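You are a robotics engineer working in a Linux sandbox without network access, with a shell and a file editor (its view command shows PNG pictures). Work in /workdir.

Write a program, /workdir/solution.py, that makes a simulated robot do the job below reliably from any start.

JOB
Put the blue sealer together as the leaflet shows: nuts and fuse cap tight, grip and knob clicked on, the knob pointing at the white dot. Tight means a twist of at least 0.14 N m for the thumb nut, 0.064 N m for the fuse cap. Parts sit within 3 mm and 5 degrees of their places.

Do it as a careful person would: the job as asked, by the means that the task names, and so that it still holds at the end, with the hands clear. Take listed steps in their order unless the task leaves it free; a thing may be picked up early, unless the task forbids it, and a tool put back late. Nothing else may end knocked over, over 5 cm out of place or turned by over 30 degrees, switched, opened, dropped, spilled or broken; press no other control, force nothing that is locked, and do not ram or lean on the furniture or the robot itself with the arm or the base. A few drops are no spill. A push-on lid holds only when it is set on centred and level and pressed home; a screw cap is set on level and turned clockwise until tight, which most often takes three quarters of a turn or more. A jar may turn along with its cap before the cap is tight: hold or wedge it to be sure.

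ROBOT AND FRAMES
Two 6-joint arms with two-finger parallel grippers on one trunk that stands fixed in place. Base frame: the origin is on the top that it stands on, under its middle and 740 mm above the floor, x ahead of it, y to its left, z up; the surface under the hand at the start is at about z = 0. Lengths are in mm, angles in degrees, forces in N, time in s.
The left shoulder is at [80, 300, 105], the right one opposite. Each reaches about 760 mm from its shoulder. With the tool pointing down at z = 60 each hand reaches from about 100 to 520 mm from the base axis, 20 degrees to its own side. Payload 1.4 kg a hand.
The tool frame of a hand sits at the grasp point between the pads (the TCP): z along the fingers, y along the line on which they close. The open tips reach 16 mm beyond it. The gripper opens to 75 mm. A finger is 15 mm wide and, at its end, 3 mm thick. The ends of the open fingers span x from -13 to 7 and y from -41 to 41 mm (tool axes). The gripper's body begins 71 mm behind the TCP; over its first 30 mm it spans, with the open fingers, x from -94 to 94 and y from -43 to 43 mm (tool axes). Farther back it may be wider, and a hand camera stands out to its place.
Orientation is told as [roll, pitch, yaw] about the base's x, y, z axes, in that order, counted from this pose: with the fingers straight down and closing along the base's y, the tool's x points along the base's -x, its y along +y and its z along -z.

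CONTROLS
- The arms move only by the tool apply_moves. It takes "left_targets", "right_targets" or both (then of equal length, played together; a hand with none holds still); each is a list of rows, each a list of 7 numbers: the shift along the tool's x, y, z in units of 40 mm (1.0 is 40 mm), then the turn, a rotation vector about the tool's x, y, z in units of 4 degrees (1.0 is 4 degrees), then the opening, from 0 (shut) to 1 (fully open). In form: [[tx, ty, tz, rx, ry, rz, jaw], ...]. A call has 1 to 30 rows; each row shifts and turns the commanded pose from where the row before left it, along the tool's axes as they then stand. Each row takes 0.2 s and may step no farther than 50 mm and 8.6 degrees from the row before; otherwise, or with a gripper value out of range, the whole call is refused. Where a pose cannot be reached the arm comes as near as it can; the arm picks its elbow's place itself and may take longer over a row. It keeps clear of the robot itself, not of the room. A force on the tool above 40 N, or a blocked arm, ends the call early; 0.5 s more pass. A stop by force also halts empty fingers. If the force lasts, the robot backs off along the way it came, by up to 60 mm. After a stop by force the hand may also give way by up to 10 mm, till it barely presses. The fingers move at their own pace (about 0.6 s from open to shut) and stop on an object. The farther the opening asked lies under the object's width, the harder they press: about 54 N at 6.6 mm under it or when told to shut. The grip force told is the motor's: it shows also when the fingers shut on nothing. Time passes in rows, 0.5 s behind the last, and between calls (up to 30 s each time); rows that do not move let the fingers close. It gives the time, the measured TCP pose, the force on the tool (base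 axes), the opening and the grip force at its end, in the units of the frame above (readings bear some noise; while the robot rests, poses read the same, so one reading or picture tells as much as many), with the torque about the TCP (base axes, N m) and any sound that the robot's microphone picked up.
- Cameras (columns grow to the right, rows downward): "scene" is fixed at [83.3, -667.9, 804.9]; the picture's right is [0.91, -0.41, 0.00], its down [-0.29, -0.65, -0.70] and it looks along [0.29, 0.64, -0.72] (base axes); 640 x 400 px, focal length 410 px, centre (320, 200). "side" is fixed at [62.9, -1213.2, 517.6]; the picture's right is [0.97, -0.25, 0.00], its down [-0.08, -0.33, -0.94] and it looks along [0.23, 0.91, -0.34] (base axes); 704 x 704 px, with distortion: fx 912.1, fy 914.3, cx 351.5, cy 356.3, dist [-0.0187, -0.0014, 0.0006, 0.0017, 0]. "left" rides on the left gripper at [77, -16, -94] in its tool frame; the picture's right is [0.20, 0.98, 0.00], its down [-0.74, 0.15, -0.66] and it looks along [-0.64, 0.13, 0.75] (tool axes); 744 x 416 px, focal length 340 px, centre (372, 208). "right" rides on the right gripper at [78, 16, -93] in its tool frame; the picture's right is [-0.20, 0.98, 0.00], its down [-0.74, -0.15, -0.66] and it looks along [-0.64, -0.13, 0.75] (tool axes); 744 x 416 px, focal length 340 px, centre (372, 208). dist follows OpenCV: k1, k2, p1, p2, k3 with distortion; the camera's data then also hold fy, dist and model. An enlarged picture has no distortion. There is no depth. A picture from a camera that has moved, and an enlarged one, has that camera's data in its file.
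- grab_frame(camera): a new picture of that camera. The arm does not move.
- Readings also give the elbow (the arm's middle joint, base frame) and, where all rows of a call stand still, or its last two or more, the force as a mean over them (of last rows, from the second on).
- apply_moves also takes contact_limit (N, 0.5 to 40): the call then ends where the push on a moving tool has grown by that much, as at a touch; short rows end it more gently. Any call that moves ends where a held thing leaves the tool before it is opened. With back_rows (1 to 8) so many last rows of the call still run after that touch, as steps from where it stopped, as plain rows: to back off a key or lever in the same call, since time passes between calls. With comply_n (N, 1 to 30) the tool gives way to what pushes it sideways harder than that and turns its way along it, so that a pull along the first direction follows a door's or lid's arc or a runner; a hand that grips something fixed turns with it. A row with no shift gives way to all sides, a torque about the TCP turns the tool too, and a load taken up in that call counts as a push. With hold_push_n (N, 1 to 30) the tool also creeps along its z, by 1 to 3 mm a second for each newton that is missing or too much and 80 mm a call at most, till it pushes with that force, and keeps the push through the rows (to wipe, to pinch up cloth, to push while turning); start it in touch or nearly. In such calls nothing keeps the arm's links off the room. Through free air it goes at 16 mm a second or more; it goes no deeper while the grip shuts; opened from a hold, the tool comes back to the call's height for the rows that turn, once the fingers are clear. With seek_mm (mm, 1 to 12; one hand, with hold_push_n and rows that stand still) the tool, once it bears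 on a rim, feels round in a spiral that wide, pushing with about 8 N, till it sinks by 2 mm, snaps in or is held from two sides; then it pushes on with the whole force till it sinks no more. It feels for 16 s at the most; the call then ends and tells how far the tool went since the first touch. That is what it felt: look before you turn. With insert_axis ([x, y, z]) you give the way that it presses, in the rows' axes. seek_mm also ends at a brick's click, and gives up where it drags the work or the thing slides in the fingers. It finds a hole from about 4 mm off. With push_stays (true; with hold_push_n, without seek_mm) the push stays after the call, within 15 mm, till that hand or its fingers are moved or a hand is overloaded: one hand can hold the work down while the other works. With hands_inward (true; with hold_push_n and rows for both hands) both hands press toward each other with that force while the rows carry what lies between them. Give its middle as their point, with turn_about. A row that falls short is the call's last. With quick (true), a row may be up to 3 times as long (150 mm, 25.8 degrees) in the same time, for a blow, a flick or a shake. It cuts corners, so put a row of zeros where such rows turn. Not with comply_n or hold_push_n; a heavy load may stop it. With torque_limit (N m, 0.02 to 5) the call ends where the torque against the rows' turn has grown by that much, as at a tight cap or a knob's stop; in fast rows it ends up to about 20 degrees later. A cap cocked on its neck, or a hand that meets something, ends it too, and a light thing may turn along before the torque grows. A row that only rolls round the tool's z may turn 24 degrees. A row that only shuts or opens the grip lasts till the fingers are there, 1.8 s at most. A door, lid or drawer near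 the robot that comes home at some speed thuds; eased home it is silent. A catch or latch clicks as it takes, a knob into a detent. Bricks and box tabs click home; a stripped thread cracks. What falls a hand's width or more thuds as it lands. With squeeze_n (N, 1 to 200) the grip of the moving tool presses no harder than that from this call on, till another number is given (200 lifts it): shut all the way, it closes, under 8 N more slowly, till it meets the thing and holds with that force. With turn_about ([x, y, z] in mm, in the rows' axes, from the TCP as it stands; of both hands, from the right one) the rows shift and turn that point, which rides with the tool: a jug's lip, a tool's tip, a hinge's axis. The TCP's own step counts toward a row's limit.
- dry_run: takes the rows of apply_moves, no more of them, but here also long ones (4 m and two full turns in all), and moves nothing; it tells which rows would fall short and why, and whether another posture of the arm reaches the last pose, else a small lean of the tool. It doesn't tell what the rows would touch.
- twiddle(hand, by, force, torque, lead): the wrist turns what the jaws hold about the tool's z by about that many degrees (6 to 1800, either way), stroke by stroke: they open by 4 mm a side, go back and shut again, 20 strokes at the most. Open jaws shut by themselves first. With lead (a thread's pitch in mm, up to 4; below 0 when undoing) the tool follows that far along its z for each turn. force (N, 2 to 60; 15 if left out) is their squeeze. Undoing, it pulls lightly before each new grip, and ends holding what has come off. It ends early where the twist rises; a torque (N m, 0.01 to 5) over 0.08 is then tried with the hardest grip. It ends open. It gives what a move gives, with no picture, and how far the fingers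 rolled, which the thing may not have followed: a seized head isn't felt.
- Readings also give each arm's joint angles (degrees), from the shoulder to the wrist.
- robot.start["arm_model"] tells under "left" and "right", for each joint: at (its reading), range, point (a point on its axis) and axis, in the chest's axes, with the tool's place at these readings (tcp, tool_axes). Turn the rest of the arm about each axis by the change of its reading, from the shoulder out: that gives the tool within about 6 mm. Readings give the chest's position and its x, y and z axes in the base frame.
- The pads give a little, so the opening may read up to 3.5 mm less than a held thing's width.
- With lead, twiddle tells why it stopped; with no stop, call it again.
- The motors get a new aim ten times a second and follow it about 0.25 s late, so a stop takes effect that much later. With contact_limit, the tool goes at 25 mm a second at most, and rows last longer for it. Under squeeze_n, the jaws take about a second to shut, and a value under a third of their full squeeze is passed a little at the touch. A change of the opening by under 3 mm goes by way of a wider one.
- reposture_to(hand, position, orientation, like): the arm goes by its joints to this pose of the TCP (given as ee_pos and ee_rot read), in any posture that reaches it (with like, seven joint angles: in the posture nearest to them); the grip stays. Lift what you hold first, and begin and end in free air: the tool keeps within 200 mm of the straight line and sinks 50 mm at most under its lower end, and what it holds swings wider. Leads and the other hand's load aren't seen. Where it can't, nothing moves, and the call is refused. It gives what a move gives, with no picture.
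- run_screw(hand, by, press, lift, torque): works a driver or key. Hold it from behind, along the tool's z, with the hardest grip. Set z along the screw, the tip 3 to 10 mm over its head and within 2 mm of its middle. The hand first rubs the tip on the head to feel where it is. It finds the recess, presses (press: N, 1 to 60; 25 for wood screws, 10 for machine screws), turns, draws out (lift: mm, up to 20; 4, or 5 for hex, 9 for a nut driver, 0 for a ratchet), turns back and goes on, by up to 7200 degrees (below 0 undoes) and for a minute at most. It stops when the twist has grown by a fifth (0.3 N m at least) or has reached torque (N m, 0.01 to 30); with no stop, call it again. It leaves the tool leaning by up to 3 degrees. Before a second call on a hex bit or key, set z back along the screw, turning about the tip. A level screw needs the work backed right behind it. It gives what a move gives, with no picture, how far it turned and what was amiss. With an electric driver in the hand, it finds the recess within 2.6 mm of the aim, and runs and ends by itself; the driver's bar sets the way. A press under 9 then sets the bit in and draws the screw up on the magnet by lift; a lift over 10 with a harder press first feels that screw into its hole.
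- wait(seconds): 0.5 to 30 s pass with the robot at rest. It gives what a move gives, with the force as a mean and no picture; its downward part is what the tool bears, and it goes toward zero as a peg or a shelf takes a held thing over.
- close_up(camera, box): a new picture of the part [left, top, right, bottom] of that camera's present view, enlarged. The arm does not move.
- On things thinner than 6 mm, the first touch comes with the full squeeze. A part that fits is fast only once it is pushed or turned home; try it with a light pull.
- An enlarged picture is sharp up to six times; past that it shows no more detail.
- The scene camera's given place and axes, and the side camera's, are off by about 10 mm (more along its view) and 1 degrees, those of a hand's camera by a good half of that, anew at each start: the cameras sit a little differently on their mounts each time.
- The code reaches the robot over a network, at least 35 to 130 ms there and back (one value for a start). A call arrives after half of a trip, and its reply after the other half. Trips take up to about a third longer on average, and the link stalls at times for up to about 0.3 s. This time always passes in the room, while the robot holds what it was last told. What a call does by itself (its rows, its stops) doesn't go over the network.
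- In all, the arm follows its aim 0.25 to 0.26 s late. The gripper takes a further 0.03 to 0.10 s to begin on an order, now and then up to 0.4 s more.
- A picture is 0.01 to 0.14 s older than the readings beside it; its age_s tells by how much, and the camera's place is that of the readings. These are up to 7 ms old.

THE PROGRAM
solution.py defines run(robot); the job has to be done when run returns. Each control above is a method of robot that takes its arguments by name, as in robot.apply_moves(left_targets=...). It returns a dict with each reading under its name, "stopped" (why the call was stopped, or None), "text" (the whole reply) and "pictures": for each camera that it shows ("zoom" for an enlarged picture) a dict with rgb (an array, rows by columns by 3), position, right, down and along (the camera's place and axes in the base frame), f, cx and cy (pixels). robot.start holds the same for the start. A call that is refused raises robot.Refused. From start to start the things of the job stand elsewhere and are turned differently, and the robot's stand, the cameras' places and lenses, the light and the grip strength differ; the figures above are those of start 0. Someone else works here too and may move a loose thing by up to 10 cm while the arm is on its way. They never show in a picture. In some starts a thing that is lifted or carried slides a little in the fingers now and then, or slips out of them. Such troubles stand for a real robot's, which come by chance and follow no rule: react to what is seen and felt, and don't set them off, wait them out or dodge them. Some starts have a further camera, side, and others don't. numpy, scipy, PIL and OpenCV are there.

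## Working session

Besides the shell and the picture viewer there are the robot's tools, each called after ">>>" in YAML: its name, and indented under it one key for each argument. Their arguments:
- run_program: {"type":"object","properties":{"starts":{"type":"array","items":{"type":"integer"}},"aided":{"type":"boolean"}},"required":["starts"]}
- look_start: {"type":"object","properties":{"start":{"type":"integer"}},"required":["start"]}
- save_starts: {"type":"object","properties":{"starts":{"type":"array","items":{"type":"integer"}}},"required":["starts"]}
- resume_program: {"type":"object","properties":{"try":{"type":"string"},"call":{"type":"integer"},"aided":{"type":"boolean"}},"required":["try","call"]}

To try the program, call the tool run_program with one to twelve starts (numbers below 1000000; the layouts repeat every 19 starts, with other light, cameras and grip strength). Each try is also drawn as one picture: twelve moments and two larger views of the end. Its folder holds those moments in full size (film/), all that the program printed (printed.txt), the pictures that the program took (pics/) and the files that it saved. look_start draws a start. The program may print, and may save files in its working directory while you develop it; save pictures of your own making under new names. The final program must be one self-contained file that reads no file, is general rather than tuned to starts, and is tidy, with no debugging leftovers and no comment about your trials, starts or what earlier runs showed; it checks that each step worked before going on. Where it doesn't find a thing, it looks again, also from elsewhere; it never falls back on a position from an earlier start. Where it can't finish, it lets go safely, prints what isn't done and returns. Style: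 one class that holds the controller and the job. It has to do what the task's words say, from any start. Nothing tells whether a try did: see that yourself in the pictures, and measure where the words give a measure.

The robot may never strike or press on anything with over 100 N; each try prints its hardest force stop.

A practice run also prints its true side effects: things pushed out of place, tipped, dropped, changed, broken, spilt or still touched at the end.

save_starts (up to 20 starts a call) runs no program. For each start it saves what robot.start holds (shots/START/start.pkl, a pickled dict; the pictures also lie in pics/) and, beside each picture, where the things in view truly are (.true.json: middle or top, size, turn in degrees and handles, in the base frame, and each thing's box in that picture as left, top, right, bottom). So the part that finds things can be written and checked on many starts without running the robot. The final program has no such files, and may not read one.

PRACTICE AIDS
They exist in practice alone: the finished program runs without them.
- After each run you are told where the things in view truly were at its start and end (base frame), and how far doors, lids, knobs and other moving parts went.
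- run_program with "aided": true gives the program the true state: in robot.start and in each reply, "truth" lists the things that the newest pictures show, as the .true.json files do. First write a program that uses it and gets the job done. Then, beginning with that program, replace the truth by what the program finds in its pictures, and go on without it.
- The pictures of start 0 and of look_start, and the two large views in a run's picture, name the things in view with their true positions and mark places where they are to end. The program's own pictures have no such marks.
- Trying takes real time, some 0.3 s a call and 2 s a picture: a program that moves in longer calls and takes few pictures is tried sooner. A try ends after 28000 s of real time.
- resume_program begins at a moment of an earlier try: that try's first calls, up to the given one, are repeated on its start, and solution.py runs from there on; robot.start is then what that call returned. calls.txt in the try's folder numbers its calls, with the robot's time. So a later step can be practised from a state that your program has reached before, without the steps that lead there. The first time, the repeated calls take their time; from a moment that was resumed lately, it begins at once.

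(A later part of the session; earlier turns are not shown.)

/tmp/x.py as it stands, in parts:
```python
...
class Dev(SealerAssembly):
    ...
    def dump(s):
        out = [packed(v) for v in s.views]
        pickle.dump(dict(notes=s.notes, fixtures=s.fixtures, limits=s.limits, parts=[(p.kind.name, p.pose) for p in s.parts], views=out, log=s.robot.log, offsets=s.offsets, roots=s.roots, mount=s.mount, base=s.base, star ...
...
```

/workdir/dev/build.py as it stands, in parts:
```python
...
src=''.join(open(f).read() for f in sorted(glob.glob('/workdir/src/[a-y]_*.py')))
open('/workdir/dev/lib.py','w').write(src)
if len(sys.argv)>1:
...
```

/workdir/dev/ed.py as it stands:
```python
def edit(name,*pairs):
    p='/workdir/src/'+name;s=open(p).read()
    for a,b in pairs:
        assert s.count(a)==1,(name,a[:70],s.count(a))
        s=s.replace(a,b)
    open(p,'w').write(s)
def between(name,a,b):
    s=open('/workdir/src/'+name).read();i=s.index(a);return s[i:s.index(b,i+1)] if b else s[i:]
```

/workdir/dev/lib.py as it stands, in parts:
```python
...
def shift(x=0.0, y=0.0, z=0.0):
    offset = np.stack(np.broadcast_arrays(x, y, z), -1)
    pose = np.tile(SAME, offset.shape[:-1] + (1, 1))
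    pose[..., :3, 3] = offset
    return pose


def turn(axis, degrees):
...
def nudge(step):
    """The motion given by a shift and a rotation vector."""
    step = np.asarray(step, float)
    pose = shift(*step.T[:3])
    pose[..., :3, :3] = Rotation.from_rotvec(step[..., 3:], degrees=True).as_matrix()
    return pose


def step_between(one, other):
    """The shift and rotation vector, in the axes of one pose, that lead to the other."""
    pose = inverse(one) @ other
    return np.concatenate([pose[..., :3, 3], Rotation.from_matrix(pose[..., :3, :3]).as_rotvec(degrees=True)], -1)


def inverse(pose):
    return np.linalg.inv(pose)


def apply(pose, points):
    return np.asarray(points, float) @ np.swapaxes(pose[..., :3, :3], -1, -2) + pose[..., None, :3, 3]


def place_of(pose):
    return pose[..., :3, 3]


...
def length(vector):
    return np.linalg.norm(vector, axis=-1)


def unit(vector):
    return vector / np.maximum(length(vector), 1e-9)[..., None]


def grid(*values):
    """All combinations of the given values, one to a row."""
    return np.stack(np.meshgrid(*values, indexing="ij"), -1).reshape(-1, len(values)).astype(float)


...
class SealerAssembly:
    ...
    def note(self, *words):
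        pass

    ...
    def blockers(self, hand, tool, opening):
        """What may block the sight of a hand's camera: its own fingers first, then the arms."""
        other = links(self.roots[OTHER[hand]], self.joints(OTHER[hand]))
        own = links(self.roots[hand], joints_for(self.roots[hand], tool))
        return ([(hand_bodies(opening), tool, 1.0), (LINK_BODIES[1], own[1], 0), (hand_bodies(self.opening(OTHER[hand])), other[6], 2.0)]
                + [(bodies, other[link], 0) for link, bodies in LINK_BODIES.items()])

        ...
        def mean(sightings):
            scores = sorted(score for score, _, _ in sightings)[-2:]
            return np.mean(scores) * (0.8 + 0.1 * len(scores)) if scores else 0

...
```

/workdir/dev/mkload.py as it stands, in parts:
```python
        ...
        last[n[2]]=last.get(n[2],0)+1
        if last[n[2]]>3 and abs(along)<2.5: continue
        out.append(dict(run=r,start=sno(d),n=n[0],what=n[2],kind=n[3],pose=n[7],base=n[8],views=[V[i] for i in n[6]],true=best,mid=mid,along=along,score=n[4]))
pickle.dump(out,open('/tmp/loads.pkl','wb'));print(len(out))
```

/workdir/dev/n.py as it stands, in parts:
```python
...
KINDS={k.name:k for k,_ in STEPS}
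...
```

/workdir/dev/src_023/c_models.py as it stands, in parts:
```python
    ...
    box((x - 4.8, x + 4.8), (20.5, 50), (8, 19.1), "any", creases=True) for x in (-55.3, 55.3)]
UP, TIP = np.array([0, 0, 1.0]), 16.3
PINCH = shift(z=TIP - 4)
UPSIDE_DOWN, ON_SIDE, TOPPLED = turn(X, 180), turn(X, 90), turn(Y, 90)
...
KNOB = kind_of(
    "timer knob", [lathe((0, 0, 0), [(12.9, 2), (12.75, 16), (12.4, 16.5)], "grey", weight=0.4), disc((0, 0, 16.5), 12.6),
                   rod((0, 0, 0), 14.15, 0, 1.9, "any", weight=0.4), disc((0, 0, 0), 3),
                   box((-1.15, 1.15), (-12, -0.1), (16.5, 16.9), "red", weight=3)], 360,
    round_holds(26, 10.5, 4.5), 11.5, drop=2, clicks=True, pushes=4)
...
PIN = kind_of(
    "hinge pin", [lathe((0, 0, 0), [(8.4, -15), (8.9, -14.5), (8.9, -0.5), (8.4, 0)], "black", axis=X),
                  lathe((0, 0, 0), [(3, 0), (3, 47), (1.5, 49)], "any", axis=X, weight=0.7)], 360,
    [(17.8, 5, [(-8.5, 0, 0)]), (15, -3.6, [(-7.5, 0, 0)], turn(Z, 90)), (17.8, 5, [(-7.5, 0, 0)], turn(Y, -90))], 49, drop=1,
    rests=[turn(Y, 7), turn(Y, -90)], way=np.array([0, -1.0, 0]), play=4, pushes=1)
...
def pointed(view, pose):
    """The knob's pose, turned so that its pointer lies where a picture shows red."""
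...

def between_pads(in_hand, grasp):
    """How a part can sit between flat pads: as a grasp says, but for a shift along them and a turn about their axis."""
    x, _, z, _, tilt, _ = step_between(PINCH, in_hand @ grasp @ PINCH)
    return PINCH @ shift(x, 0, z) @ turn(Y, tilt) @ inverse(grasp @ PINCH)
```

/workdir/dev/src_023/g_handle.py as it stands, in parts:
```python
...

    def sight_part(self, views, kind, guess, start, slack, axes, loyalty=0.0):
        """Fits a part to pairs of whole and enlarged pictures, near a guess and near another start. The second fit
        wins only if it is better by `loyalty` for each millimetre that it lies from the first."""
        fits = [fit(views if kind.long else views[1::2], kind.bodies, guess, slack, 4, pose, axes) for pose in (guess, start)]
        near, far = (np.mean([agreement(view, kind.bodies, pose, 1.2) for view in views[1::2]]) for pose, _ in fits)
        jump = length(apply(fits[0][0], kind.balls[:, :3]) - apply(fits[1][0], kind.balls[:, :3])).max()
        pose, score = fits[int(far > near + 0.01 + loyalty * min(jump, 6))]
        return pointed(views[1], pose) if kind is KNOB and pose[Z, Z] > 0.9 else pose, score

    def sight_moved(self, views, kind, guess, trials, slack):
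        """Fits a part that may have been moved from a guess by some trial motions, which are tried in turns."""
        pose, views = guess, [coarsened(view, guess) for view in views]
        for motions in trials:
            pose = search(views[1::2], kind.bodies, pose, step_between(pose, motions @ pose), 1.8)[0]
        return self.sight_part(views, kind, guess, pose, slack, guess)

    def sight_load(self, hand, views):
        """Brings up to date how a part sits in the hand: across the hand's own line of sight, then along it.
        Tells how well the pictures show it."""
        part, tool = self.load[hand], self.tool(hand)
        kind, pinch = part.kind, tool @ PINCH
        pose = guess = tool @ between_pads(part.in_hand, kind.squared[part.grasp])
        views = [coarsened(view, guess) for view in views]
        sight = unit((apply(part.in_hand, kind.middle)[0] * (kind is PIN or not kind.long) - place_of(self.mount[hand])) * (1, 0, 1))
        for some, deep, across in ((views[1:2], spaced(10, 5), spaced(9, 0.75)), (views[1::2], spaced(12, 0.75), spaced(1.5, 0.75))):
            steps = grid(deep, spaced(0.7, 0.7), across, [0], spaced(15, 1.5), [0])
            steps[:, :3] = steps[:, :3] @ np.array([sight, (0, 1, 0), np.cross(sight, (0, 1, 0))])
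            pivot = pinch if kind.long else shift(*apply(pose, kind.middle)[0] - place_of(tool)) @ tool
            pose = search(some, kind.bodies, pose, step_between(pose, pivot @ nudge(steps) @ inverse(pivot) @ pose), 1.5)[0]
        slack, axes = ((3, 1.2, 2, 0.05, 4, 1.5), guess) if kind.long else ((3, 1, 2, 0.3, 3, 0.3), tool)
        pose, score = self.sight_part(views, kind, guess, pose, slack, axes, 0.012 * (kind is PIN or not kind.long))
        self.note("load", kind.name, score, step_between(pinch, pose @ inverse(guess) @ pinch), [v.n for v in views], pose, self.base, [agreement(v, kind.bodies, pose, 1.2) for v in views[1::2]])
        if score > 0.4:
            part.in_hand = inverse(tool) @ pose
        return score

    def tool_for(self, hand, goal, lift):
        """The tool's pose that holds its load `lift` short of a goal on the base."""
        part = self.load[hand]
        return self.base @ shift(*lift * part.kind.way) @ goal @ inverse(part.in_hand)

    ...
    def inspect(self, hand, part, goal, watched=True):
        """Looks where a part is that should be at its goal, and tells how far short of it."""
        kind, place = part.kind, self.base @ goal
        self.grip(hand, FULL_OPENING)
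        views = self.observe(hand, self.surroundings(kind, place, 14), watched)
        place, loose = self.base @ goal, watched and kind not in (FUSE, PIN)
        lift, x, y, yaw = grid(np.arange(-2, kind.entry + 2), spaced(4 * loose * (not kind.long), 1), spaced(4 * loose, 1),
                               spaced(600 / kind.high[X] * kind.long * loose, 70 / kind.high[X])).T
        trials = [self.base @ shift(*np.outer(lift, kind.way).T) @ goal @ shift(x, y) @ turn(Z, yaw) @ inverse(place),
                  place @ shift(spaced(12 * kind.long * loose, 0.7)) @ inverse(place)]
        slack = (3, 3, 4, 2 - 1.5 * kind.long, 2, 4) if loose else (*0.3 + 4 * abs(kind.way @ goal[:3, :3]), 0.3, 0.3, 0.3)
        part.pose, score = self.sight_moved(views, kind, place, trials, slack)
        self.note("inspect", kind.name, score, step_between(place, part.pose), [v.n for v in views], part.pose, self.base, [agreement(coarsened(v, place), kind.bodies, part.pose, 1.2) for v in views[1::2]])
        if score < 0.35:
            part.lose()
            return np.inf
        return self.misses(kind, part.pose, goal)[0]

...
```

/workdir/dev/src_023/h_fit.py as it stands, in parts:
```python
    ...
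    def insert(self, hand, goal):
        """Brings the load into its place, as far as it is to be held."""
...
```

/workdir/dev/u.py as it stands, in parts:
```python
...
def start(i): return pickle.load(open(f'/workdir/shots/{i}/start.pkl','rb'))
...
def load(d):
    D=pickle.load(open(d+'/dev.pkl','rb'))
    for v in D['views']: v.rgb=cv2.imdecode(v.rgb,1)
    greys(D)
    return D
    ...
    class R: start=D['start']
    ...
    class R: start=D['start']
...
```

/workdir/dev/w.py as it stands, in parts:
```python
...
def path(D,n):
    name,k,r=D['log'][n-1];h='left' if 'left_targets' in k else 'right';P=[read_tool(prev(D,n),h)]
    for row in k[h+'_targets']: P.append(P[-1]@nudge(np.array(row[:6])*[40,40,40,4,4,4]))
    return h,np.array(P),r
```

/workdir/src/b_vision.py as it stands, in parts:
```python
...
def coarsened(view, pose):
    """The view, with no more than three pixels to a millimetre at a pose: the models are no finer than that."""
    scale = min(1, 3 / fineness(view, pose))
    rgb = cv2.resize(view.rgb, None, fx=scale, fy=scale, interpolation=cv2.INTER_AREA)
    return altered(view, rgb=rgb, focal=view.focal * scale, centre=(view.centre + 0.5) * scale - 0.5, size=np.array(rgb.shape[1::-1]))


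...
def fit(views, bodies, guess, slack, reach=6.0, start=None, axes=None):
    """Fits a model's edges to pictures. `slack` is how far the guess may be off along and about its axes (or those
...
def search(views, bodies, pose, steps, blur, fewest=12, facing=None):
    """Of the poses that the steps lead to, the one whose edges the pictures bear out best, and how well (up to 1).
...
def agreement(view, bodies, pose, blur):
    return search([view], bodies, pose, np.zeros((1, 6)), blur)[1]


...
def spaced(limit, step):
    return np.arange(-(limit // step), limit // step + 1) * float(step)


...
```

View /workdir/pics/s.png

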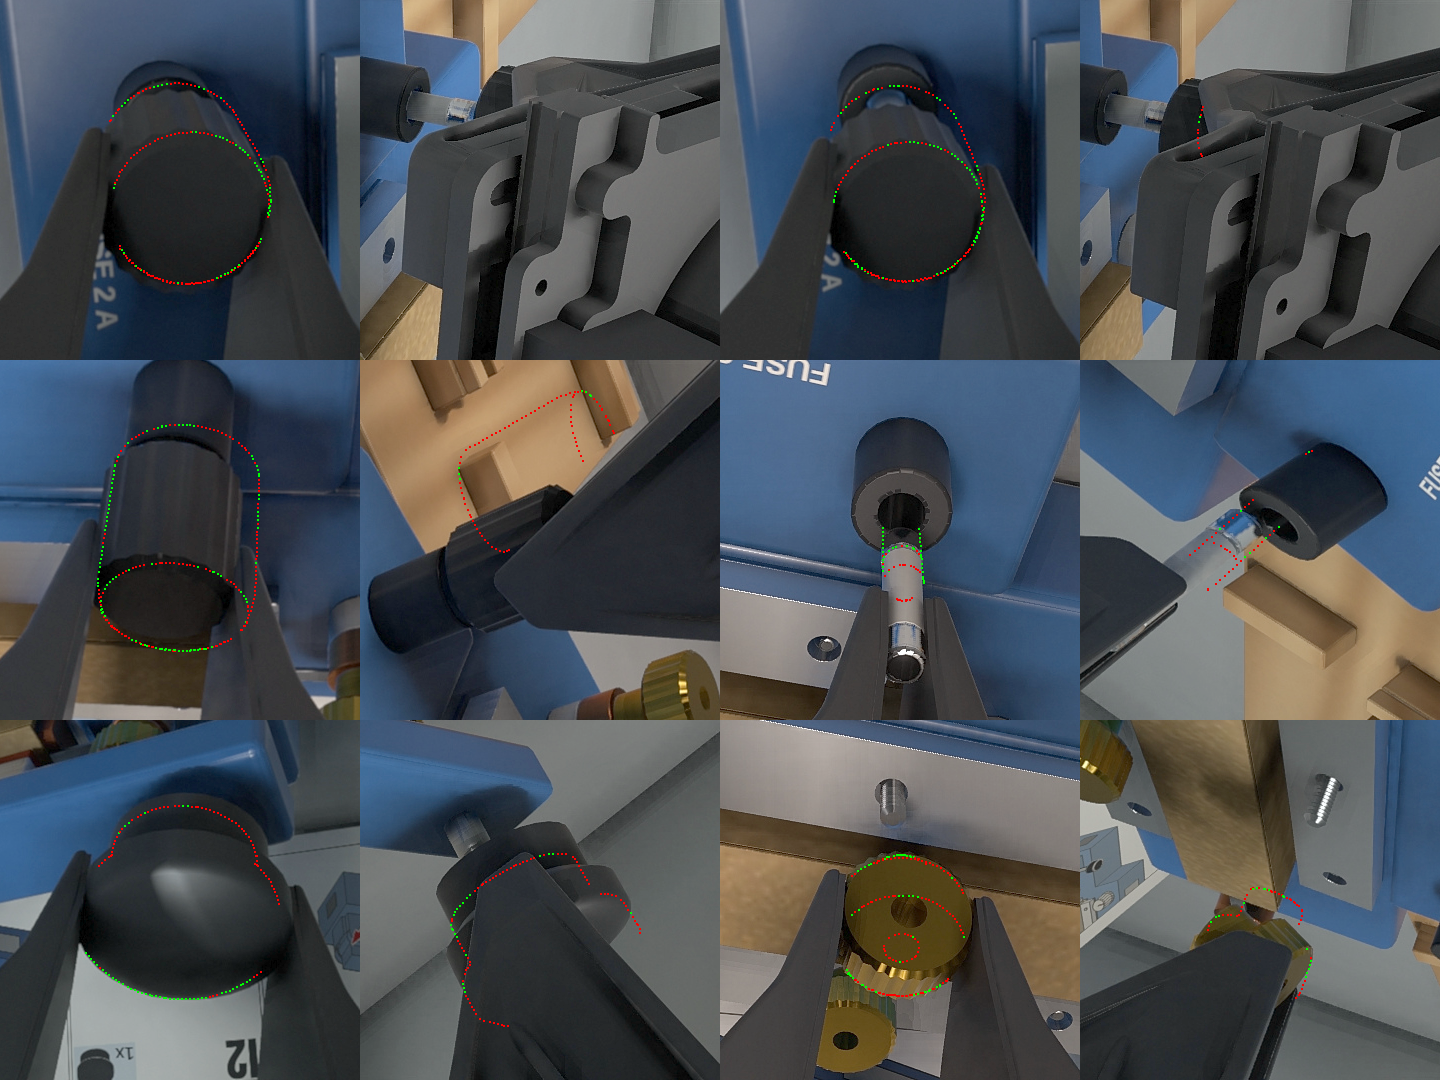

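```bash
cd /workdir/dev; export OMP_NUM_THREADS=1; cat > /tmp/e2.py <<'E'
import sys; sys.path.insert(0,'/workdir/dev')
from ed import *
old=between('g_handle.py','    def sight_load(self, hand, views):','    def tool_for(')
edit('g_handle.py',(old,'''    def sight_load(self, hand, views):
        """Brings up to date how a part sits in the hand, if the pictures leave no doubt. Tells how well they show it."""
        part, tool = self.load[hand], self.tool(hand)
        kind, guess = part.kind, tool @ between_pads(part.in_hand, part.kind.squared[part.grasp])
        pose, trust = sight_held([coarsened(view, guess) for view in views], kind, tool, guess)
        self.note("load", kind.name, trust, step_between(tool @ PINCH, pose @ inverse(guess) @ tool @ PINCH), [v.n for v in views], pose, self.base, [agreement(coarsened(v, guess), kind.bodies, pose, 1.2) for v in views[1::2]])
        if trust > TRUSTED:
            part.in_hand = inverse(tool) @ pose
        return trust

'''),(between('g_handle.py','    def sight_part(self, views','    def sight_load(self'),''),
('self.sight_moved(views, kind, place','sight_moved(views, kind, place'))
edit('h_fit.py',('self.sight_moved(','sight_moved('))
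edit('c_models.py',('''def between_pads(in_hand, grasp):''','''def sight_part(views, kind, guess, start, slack, axes, loyalty=0.0):
    """Fits a part to pairs of whole and enlarged pictures, near a guess and near another start. The second fit
    wins only if it is better by `loyalty` for each millimetre that it lies from the first."""
    fits = [fit(views if kind.long else views[1::2], kind.bodies, guess, slack, 4, pose, axes) for pose in (guess, start)]
    near, far = (np.mean([agreement(view, kind.bodies, pose, 1.2) for view in views[1::2]]) for pose, _ in fits)
    jump = length(apply(fits[0][0], kind.balls[:, :3]) - apply(fits[1][0], kind.balls[:, :3])).max()
    pose, score = fits[int(far > near + 0.01 + loyalty * min(jump, 6))]
    return pointed(views[1], pose) if kind is KNOB and pose[Z, Z] > 0.9 else pose, score


def sight_moved(views, kind, guess, trials, slack):
    """Fits a part that may have been moved from a guess by some trial motions, which are tried in turns."""
    pose, views = guess, [coarsened(view, guess) for view in views]
    for motions in trials:
        pose = search(views[1::2], kind.bodies, pose, step_between(pose, motions @ pose), 1.8)[0]
    return sight_part(views, kind, guess, pose, slack, guess)


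def trust_in(views, kind, pose):
    """How well the pictures from the holding hand and from the other bear out a part's pose, also along its length."""
    own, other = (agreement(view, kind.bodies, pose, 1.2) for view in views[1::2])
    ends = search(views[1::2], kind.bodies, pose, np.zeros((1, 6)), 1.5, 25, AHEAD)[1] if kind.long else 1
    return min(other, (own + other) / 2, ends + 0.12)


def sight_held(views, kind, tool, guess):
    """The pose of a part between the pads and the trust in it. It is sought near a guess, across the hand's own
    line of sight and then along it, and farther afield if that finds nothing to trust."""
    pinch, compact = tool @ PINCH, kind is PIN or not kind.long

    def moved(pose, some, steps, blur=1.5):
        pivot = pinch if kind.long else shift(*apply(pose, kind.middle)[0] - place_of(tool)) @ tool
        return search(some, kind.bodies, pose, step_between(pose, pivot @ nudge(steps) @ inverse(pivot) @ pose), blur)[0]

    def fitted(prior, start):
        slack, axes = ((3, 1.2, 2, 0.05, 4, 1.5), prior) if kind.long else ((3, 1, 2, 0.3, 3, 0.3), tool)
        pose = sight_part(views, kind, prior, start, slack, axes, 0.012 * compact)[0]
        return pose, trust_in(views, kind, pose)

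    pose, eye = guess, place_of(inverse(tool) @ views[0].camera)
    sight = unit((apply(inverse(tool) @ guess, kind.middle)[0] * compact - eye) * (1, 0, 1))
    for some, deep, across in ((views[1:2], spaced(10, 5), spaced(9, 0.75)), (views[1::2], spaced(12, 0.75), spaced(1.5, 0.75))):
        steps = grid(deep, spaced(0.7, 0.7), across, [0], spaced(15, 1.5), [0])
        steps[:, :3] = steps[:, :3] @ np.array([sight, (0, 1, 0), np.cross(sight, (0, 1, 0))])
        pose = moved(pose, some, steps)
    near = fitted(guess, pose)
    if near[1] > TRUSTED + 0.15:
        return near
    if compact:
        steps = grid(spaced(14, 1), [0], spaced(14, 1), [0], spaced(12, 4), [0])
        starts = [moved(pinch @ turn(Y, tilt) @ inverse(pinch) @ guess, views[1::2], steps) for tilt in spaced(90, 30)]
    else:
        steps = np.outer(spaced(10.5, 0.75), np.eye(6)[X])
        starts = [search(views[1::2], kind.bodies, near[0] @ shift(x), steps, 1.5, 25, AHEAD)[0] for x in spaced(40, 20)]
    far = max((fitted(start, start) for start in starts), key=lambda result: result[1])
    return far if far[1] > max(near[1], TRUSTED) + 0.12 else near


def between_pads(in_hand, grasp):'''),
('UP, TIP = np.array([0, 0, 1.0]), 16.3\n','AHEAD, UP, TIP = np.array([1.0, 0, 0]), np.array([0, 0, 1.0]), 16.3\nTRUSTED = 0.3\n'))
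E
python /tmp/e2.py; python build.py >/dev/null; sed -i 's/score=n\[4\])/score=n[4],agree=n[9],step=n[5])/; s/n\[2\] not in(.load.,.inspect.)/n[2]!="load"/; s/last\[n\[2\]\]>3/last[n[2]]>2/' mkload.py; python mkload.py 23; cat > sh.py <<'E'
from n import *
L=pickle.load(open(sys.argv[1],'rb'));R=[];t0=time.time()
for e in L:
    k=KINDS[e['kind']]
    if 'loads' in sys.argv[1] and k is PIN: continue
    vs=e['views']
    for v in vs:
        if v.rgb.ndim!=3: v.rgb=cv2.imdecode(v.rgb,1)
    tool=vs[0].blockers[0][1];pinch=tool@PINCH;guess=inverse(pinch@nudge(e['step'])@inverse(pinch))@e['pose']
    pose,trust=sight_held([coarsened(v,guess) for v in vs],k,tool,guess);e['views']=None
    f=lambda p: length((apply(inverse(e['base'])@p,k.middle)[0]-e['true'][0])*[1,1,.7])
    R.append((e['kind'],e['start'],e['n'],f(guess),f(e['pose']),f(pose),trust,length(step_between(e['pose'],pose)[3:5])))
pickle.dump(R,open(sys.argv[1]+'.r','wb'))
for kind in sorted({r[0] for r in R}):
    X_=[r for r in R if r[0]==kind]
    print(kind,len(X_),'old bad',sum(r[4]>2.5 for r in X_),'trusted&bad',*[f"{r[1]}/{r[2]}:{r[5]:.0f}({r[6]:.2f})" for r in X_ if r[5]>2.5 and r[6]>.3],'| untrusted',*[f"{r[1]}/{r[2]}:{r[3]:.0f}({r[6]:.2f})" for r in X_ if r[6]<=.3][:22],'| turned',*[f"{r[1]}/{r[2]}:{r[7]:.0f}" for r in X_ if r[7]>10])
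print(time.time()-t0)
E
(python sh.py /tmp/loads.pkl > /tmp/a.txt &  python sh.py /tmp/rounds.pkl; wait; cat /tmp/a.txt) | sed 's/(0\./(./g'
```

```text
218
fuse 26 old bad 4 trusted&bad 31/1590:14(.37) | untrusted 31/1568:1(.07) 31/1576:13(.16) | turned
fuse cap 53 old bad 28 trusted&bad 32/1010:5(.56) 32/1025:13(.45) 32/1135:12(.48) 32/1145:5(.45) 32/1219:5(.44) 36/999:10(.50) | untrusted 32/1005:2(.00) 32/1015:8(-0.01) 36/1005:15(.29) 36/1088:14(.03) 42/1116:1(-0.04) 45/1061:0(.10) | turned 32/997:15 32/1010:50 32/1025:93 32/1030:12 32/1084:87 32/1127:23 32/1135:103 32/1145:100 32/1150:20 32/1159:20 32/1164:19 32/1219:46 32/1271:91 36/999:34 36/1022:12 45/1050:12 48/961:10
hinge pin 41 old bad 3 trusted&bad 48/1405:3(.69) 49/1241:3(.67) | untrusted | turned 37/1336:12
palm grip 22 old bad 4 trusted&bad 37/1438:5(.64) 37/1444:9(.46) 37/1488:3(.44) 37/1493:3(.47) 37/1503:3(.51) | untrusted 48/1499:1(.27) | turned 37/1444:87
thumb nut 103 old bad 7 trusted&bad 33/1130:3(.72) 33/1162:3(.71) 33/1217:3(.78) 45/638:3(.56) | untrusted | turned 31/1196:63 31/1205:65 31/1211:64 31/1216:63 45/638:94
timer knob 22 old bad 0 trusted&bad | untrusted | turned
78.15745687484741
clamp strip 44 old bad 0 trusted&bad | untrusted | turned
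heating element 24 old bad 0 trusted&bad | untrusted | turned
insulating bar 39 old bad 8 trusted&bad 31/100:7(.49) 31/134:5(.48) | untrusted 31/90:41(.24) 31/110:49(.08) 31/120:49(.23) 31/129:50(.13) | turned
pressure arm 49 old bad 27 trusted&bad 48/1071:3(.58) | untrusted 36/1377:2(.17) 36/1385:2(.08) 36/1394:2(.08) 36/1410:2(.27) 36/1430:3(.10) | turned
strip cover 24 old bad 0 trusted&bad | untrusted | turned
114.43735551834106
```

```bash
cd /workdir/dev; export OMP_NUM_THREADS=1; cat > /tmp/e3.py <<'E'
import sys; sys.path.insert(0,'/workdir/dev')
from ed import *
edit('c_models.py',('''    own, other = (agreement(view, kind.bodies, pose, 1.2) for view in views[1::2])
''','''    own, other = (search([view], kind.bodies, pose, np.zeros((1, 6)), 1.2, 28)[1] for view in views[1::2])
'''),('''    return far if far[1] > max(near[1], TRUSTED) + 0.12 else near''','''    return far if far[1] > max(near[1] + 0.2, 0.6 if compact else 0.4) else near'''))
E
python /tmp/e3.py; python build.py >/dev/null; sed -i 's/{r\[7\]:.0f}"/{r[7]:.0f}({r[6]:.2f})"/' sh.py; python sh.py /tmp/rounds.pkl | sed 's/(0\./(./g'
```

```text
fuse 26 old bad 4 trusted&bad 31/1590:14(.37) | untrusted 31/1568:1(.07) 31/1576:13(.16) 31/1585:14(.19) 32/891:3(.07) | turned
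fuse cap 53 old bad 28 trusted&bad 48/961:12(.36) | untrusted 32/997:1(.29) 32/1005:2(.00) 32/1010:2(.00) 32/1015:8(-0.00) 32/1025:7(.11) 32/1030:5(.08) 32/1084:7(.03) 32/1127:5(.00) 32/1135:7(.00) 32/1145:8(.11) 32/1150:6(.11) 32/1159:5(.06) 32/1164:9(.08) 32/1219:9(.00) 32/1271:7(.00) 36/999:1(.21) 36/1005:15(.29) 36/1011:16(.27) 36/1022:15(.09) 36/1057:13(.19) 36/1088:14(.03) 36/1093:14(.02) | turned
hinge pin 41 old bad 3 trusted&bad 48/1405:3(.69) 49/1241:3(.67) | untrusted | turned 37/1336:12(.70)
palm grip 22 old bad 4 trusted&bad 37/1438:5(.64) 37/1488:3(.44) 37/1493:3(.47) 37/1503:3(.51) | untrusted 37/1444:8(.14) 48/1499:1(.23) | turned
thumb nut 103 old bad 7 trusted&bad 33/1130:3(.72) 33/1162:3(.71) 33/1217:3(.78) | untrusted 45/638:2(.27) | turned 31/1196:63(.82) 31/1205:65(.80) 31/1211:64(.81) 31/1216:63(.76)
timer knob 22 old bad 0 trusted&bad | untrusted | turned
80.5340027809143
```

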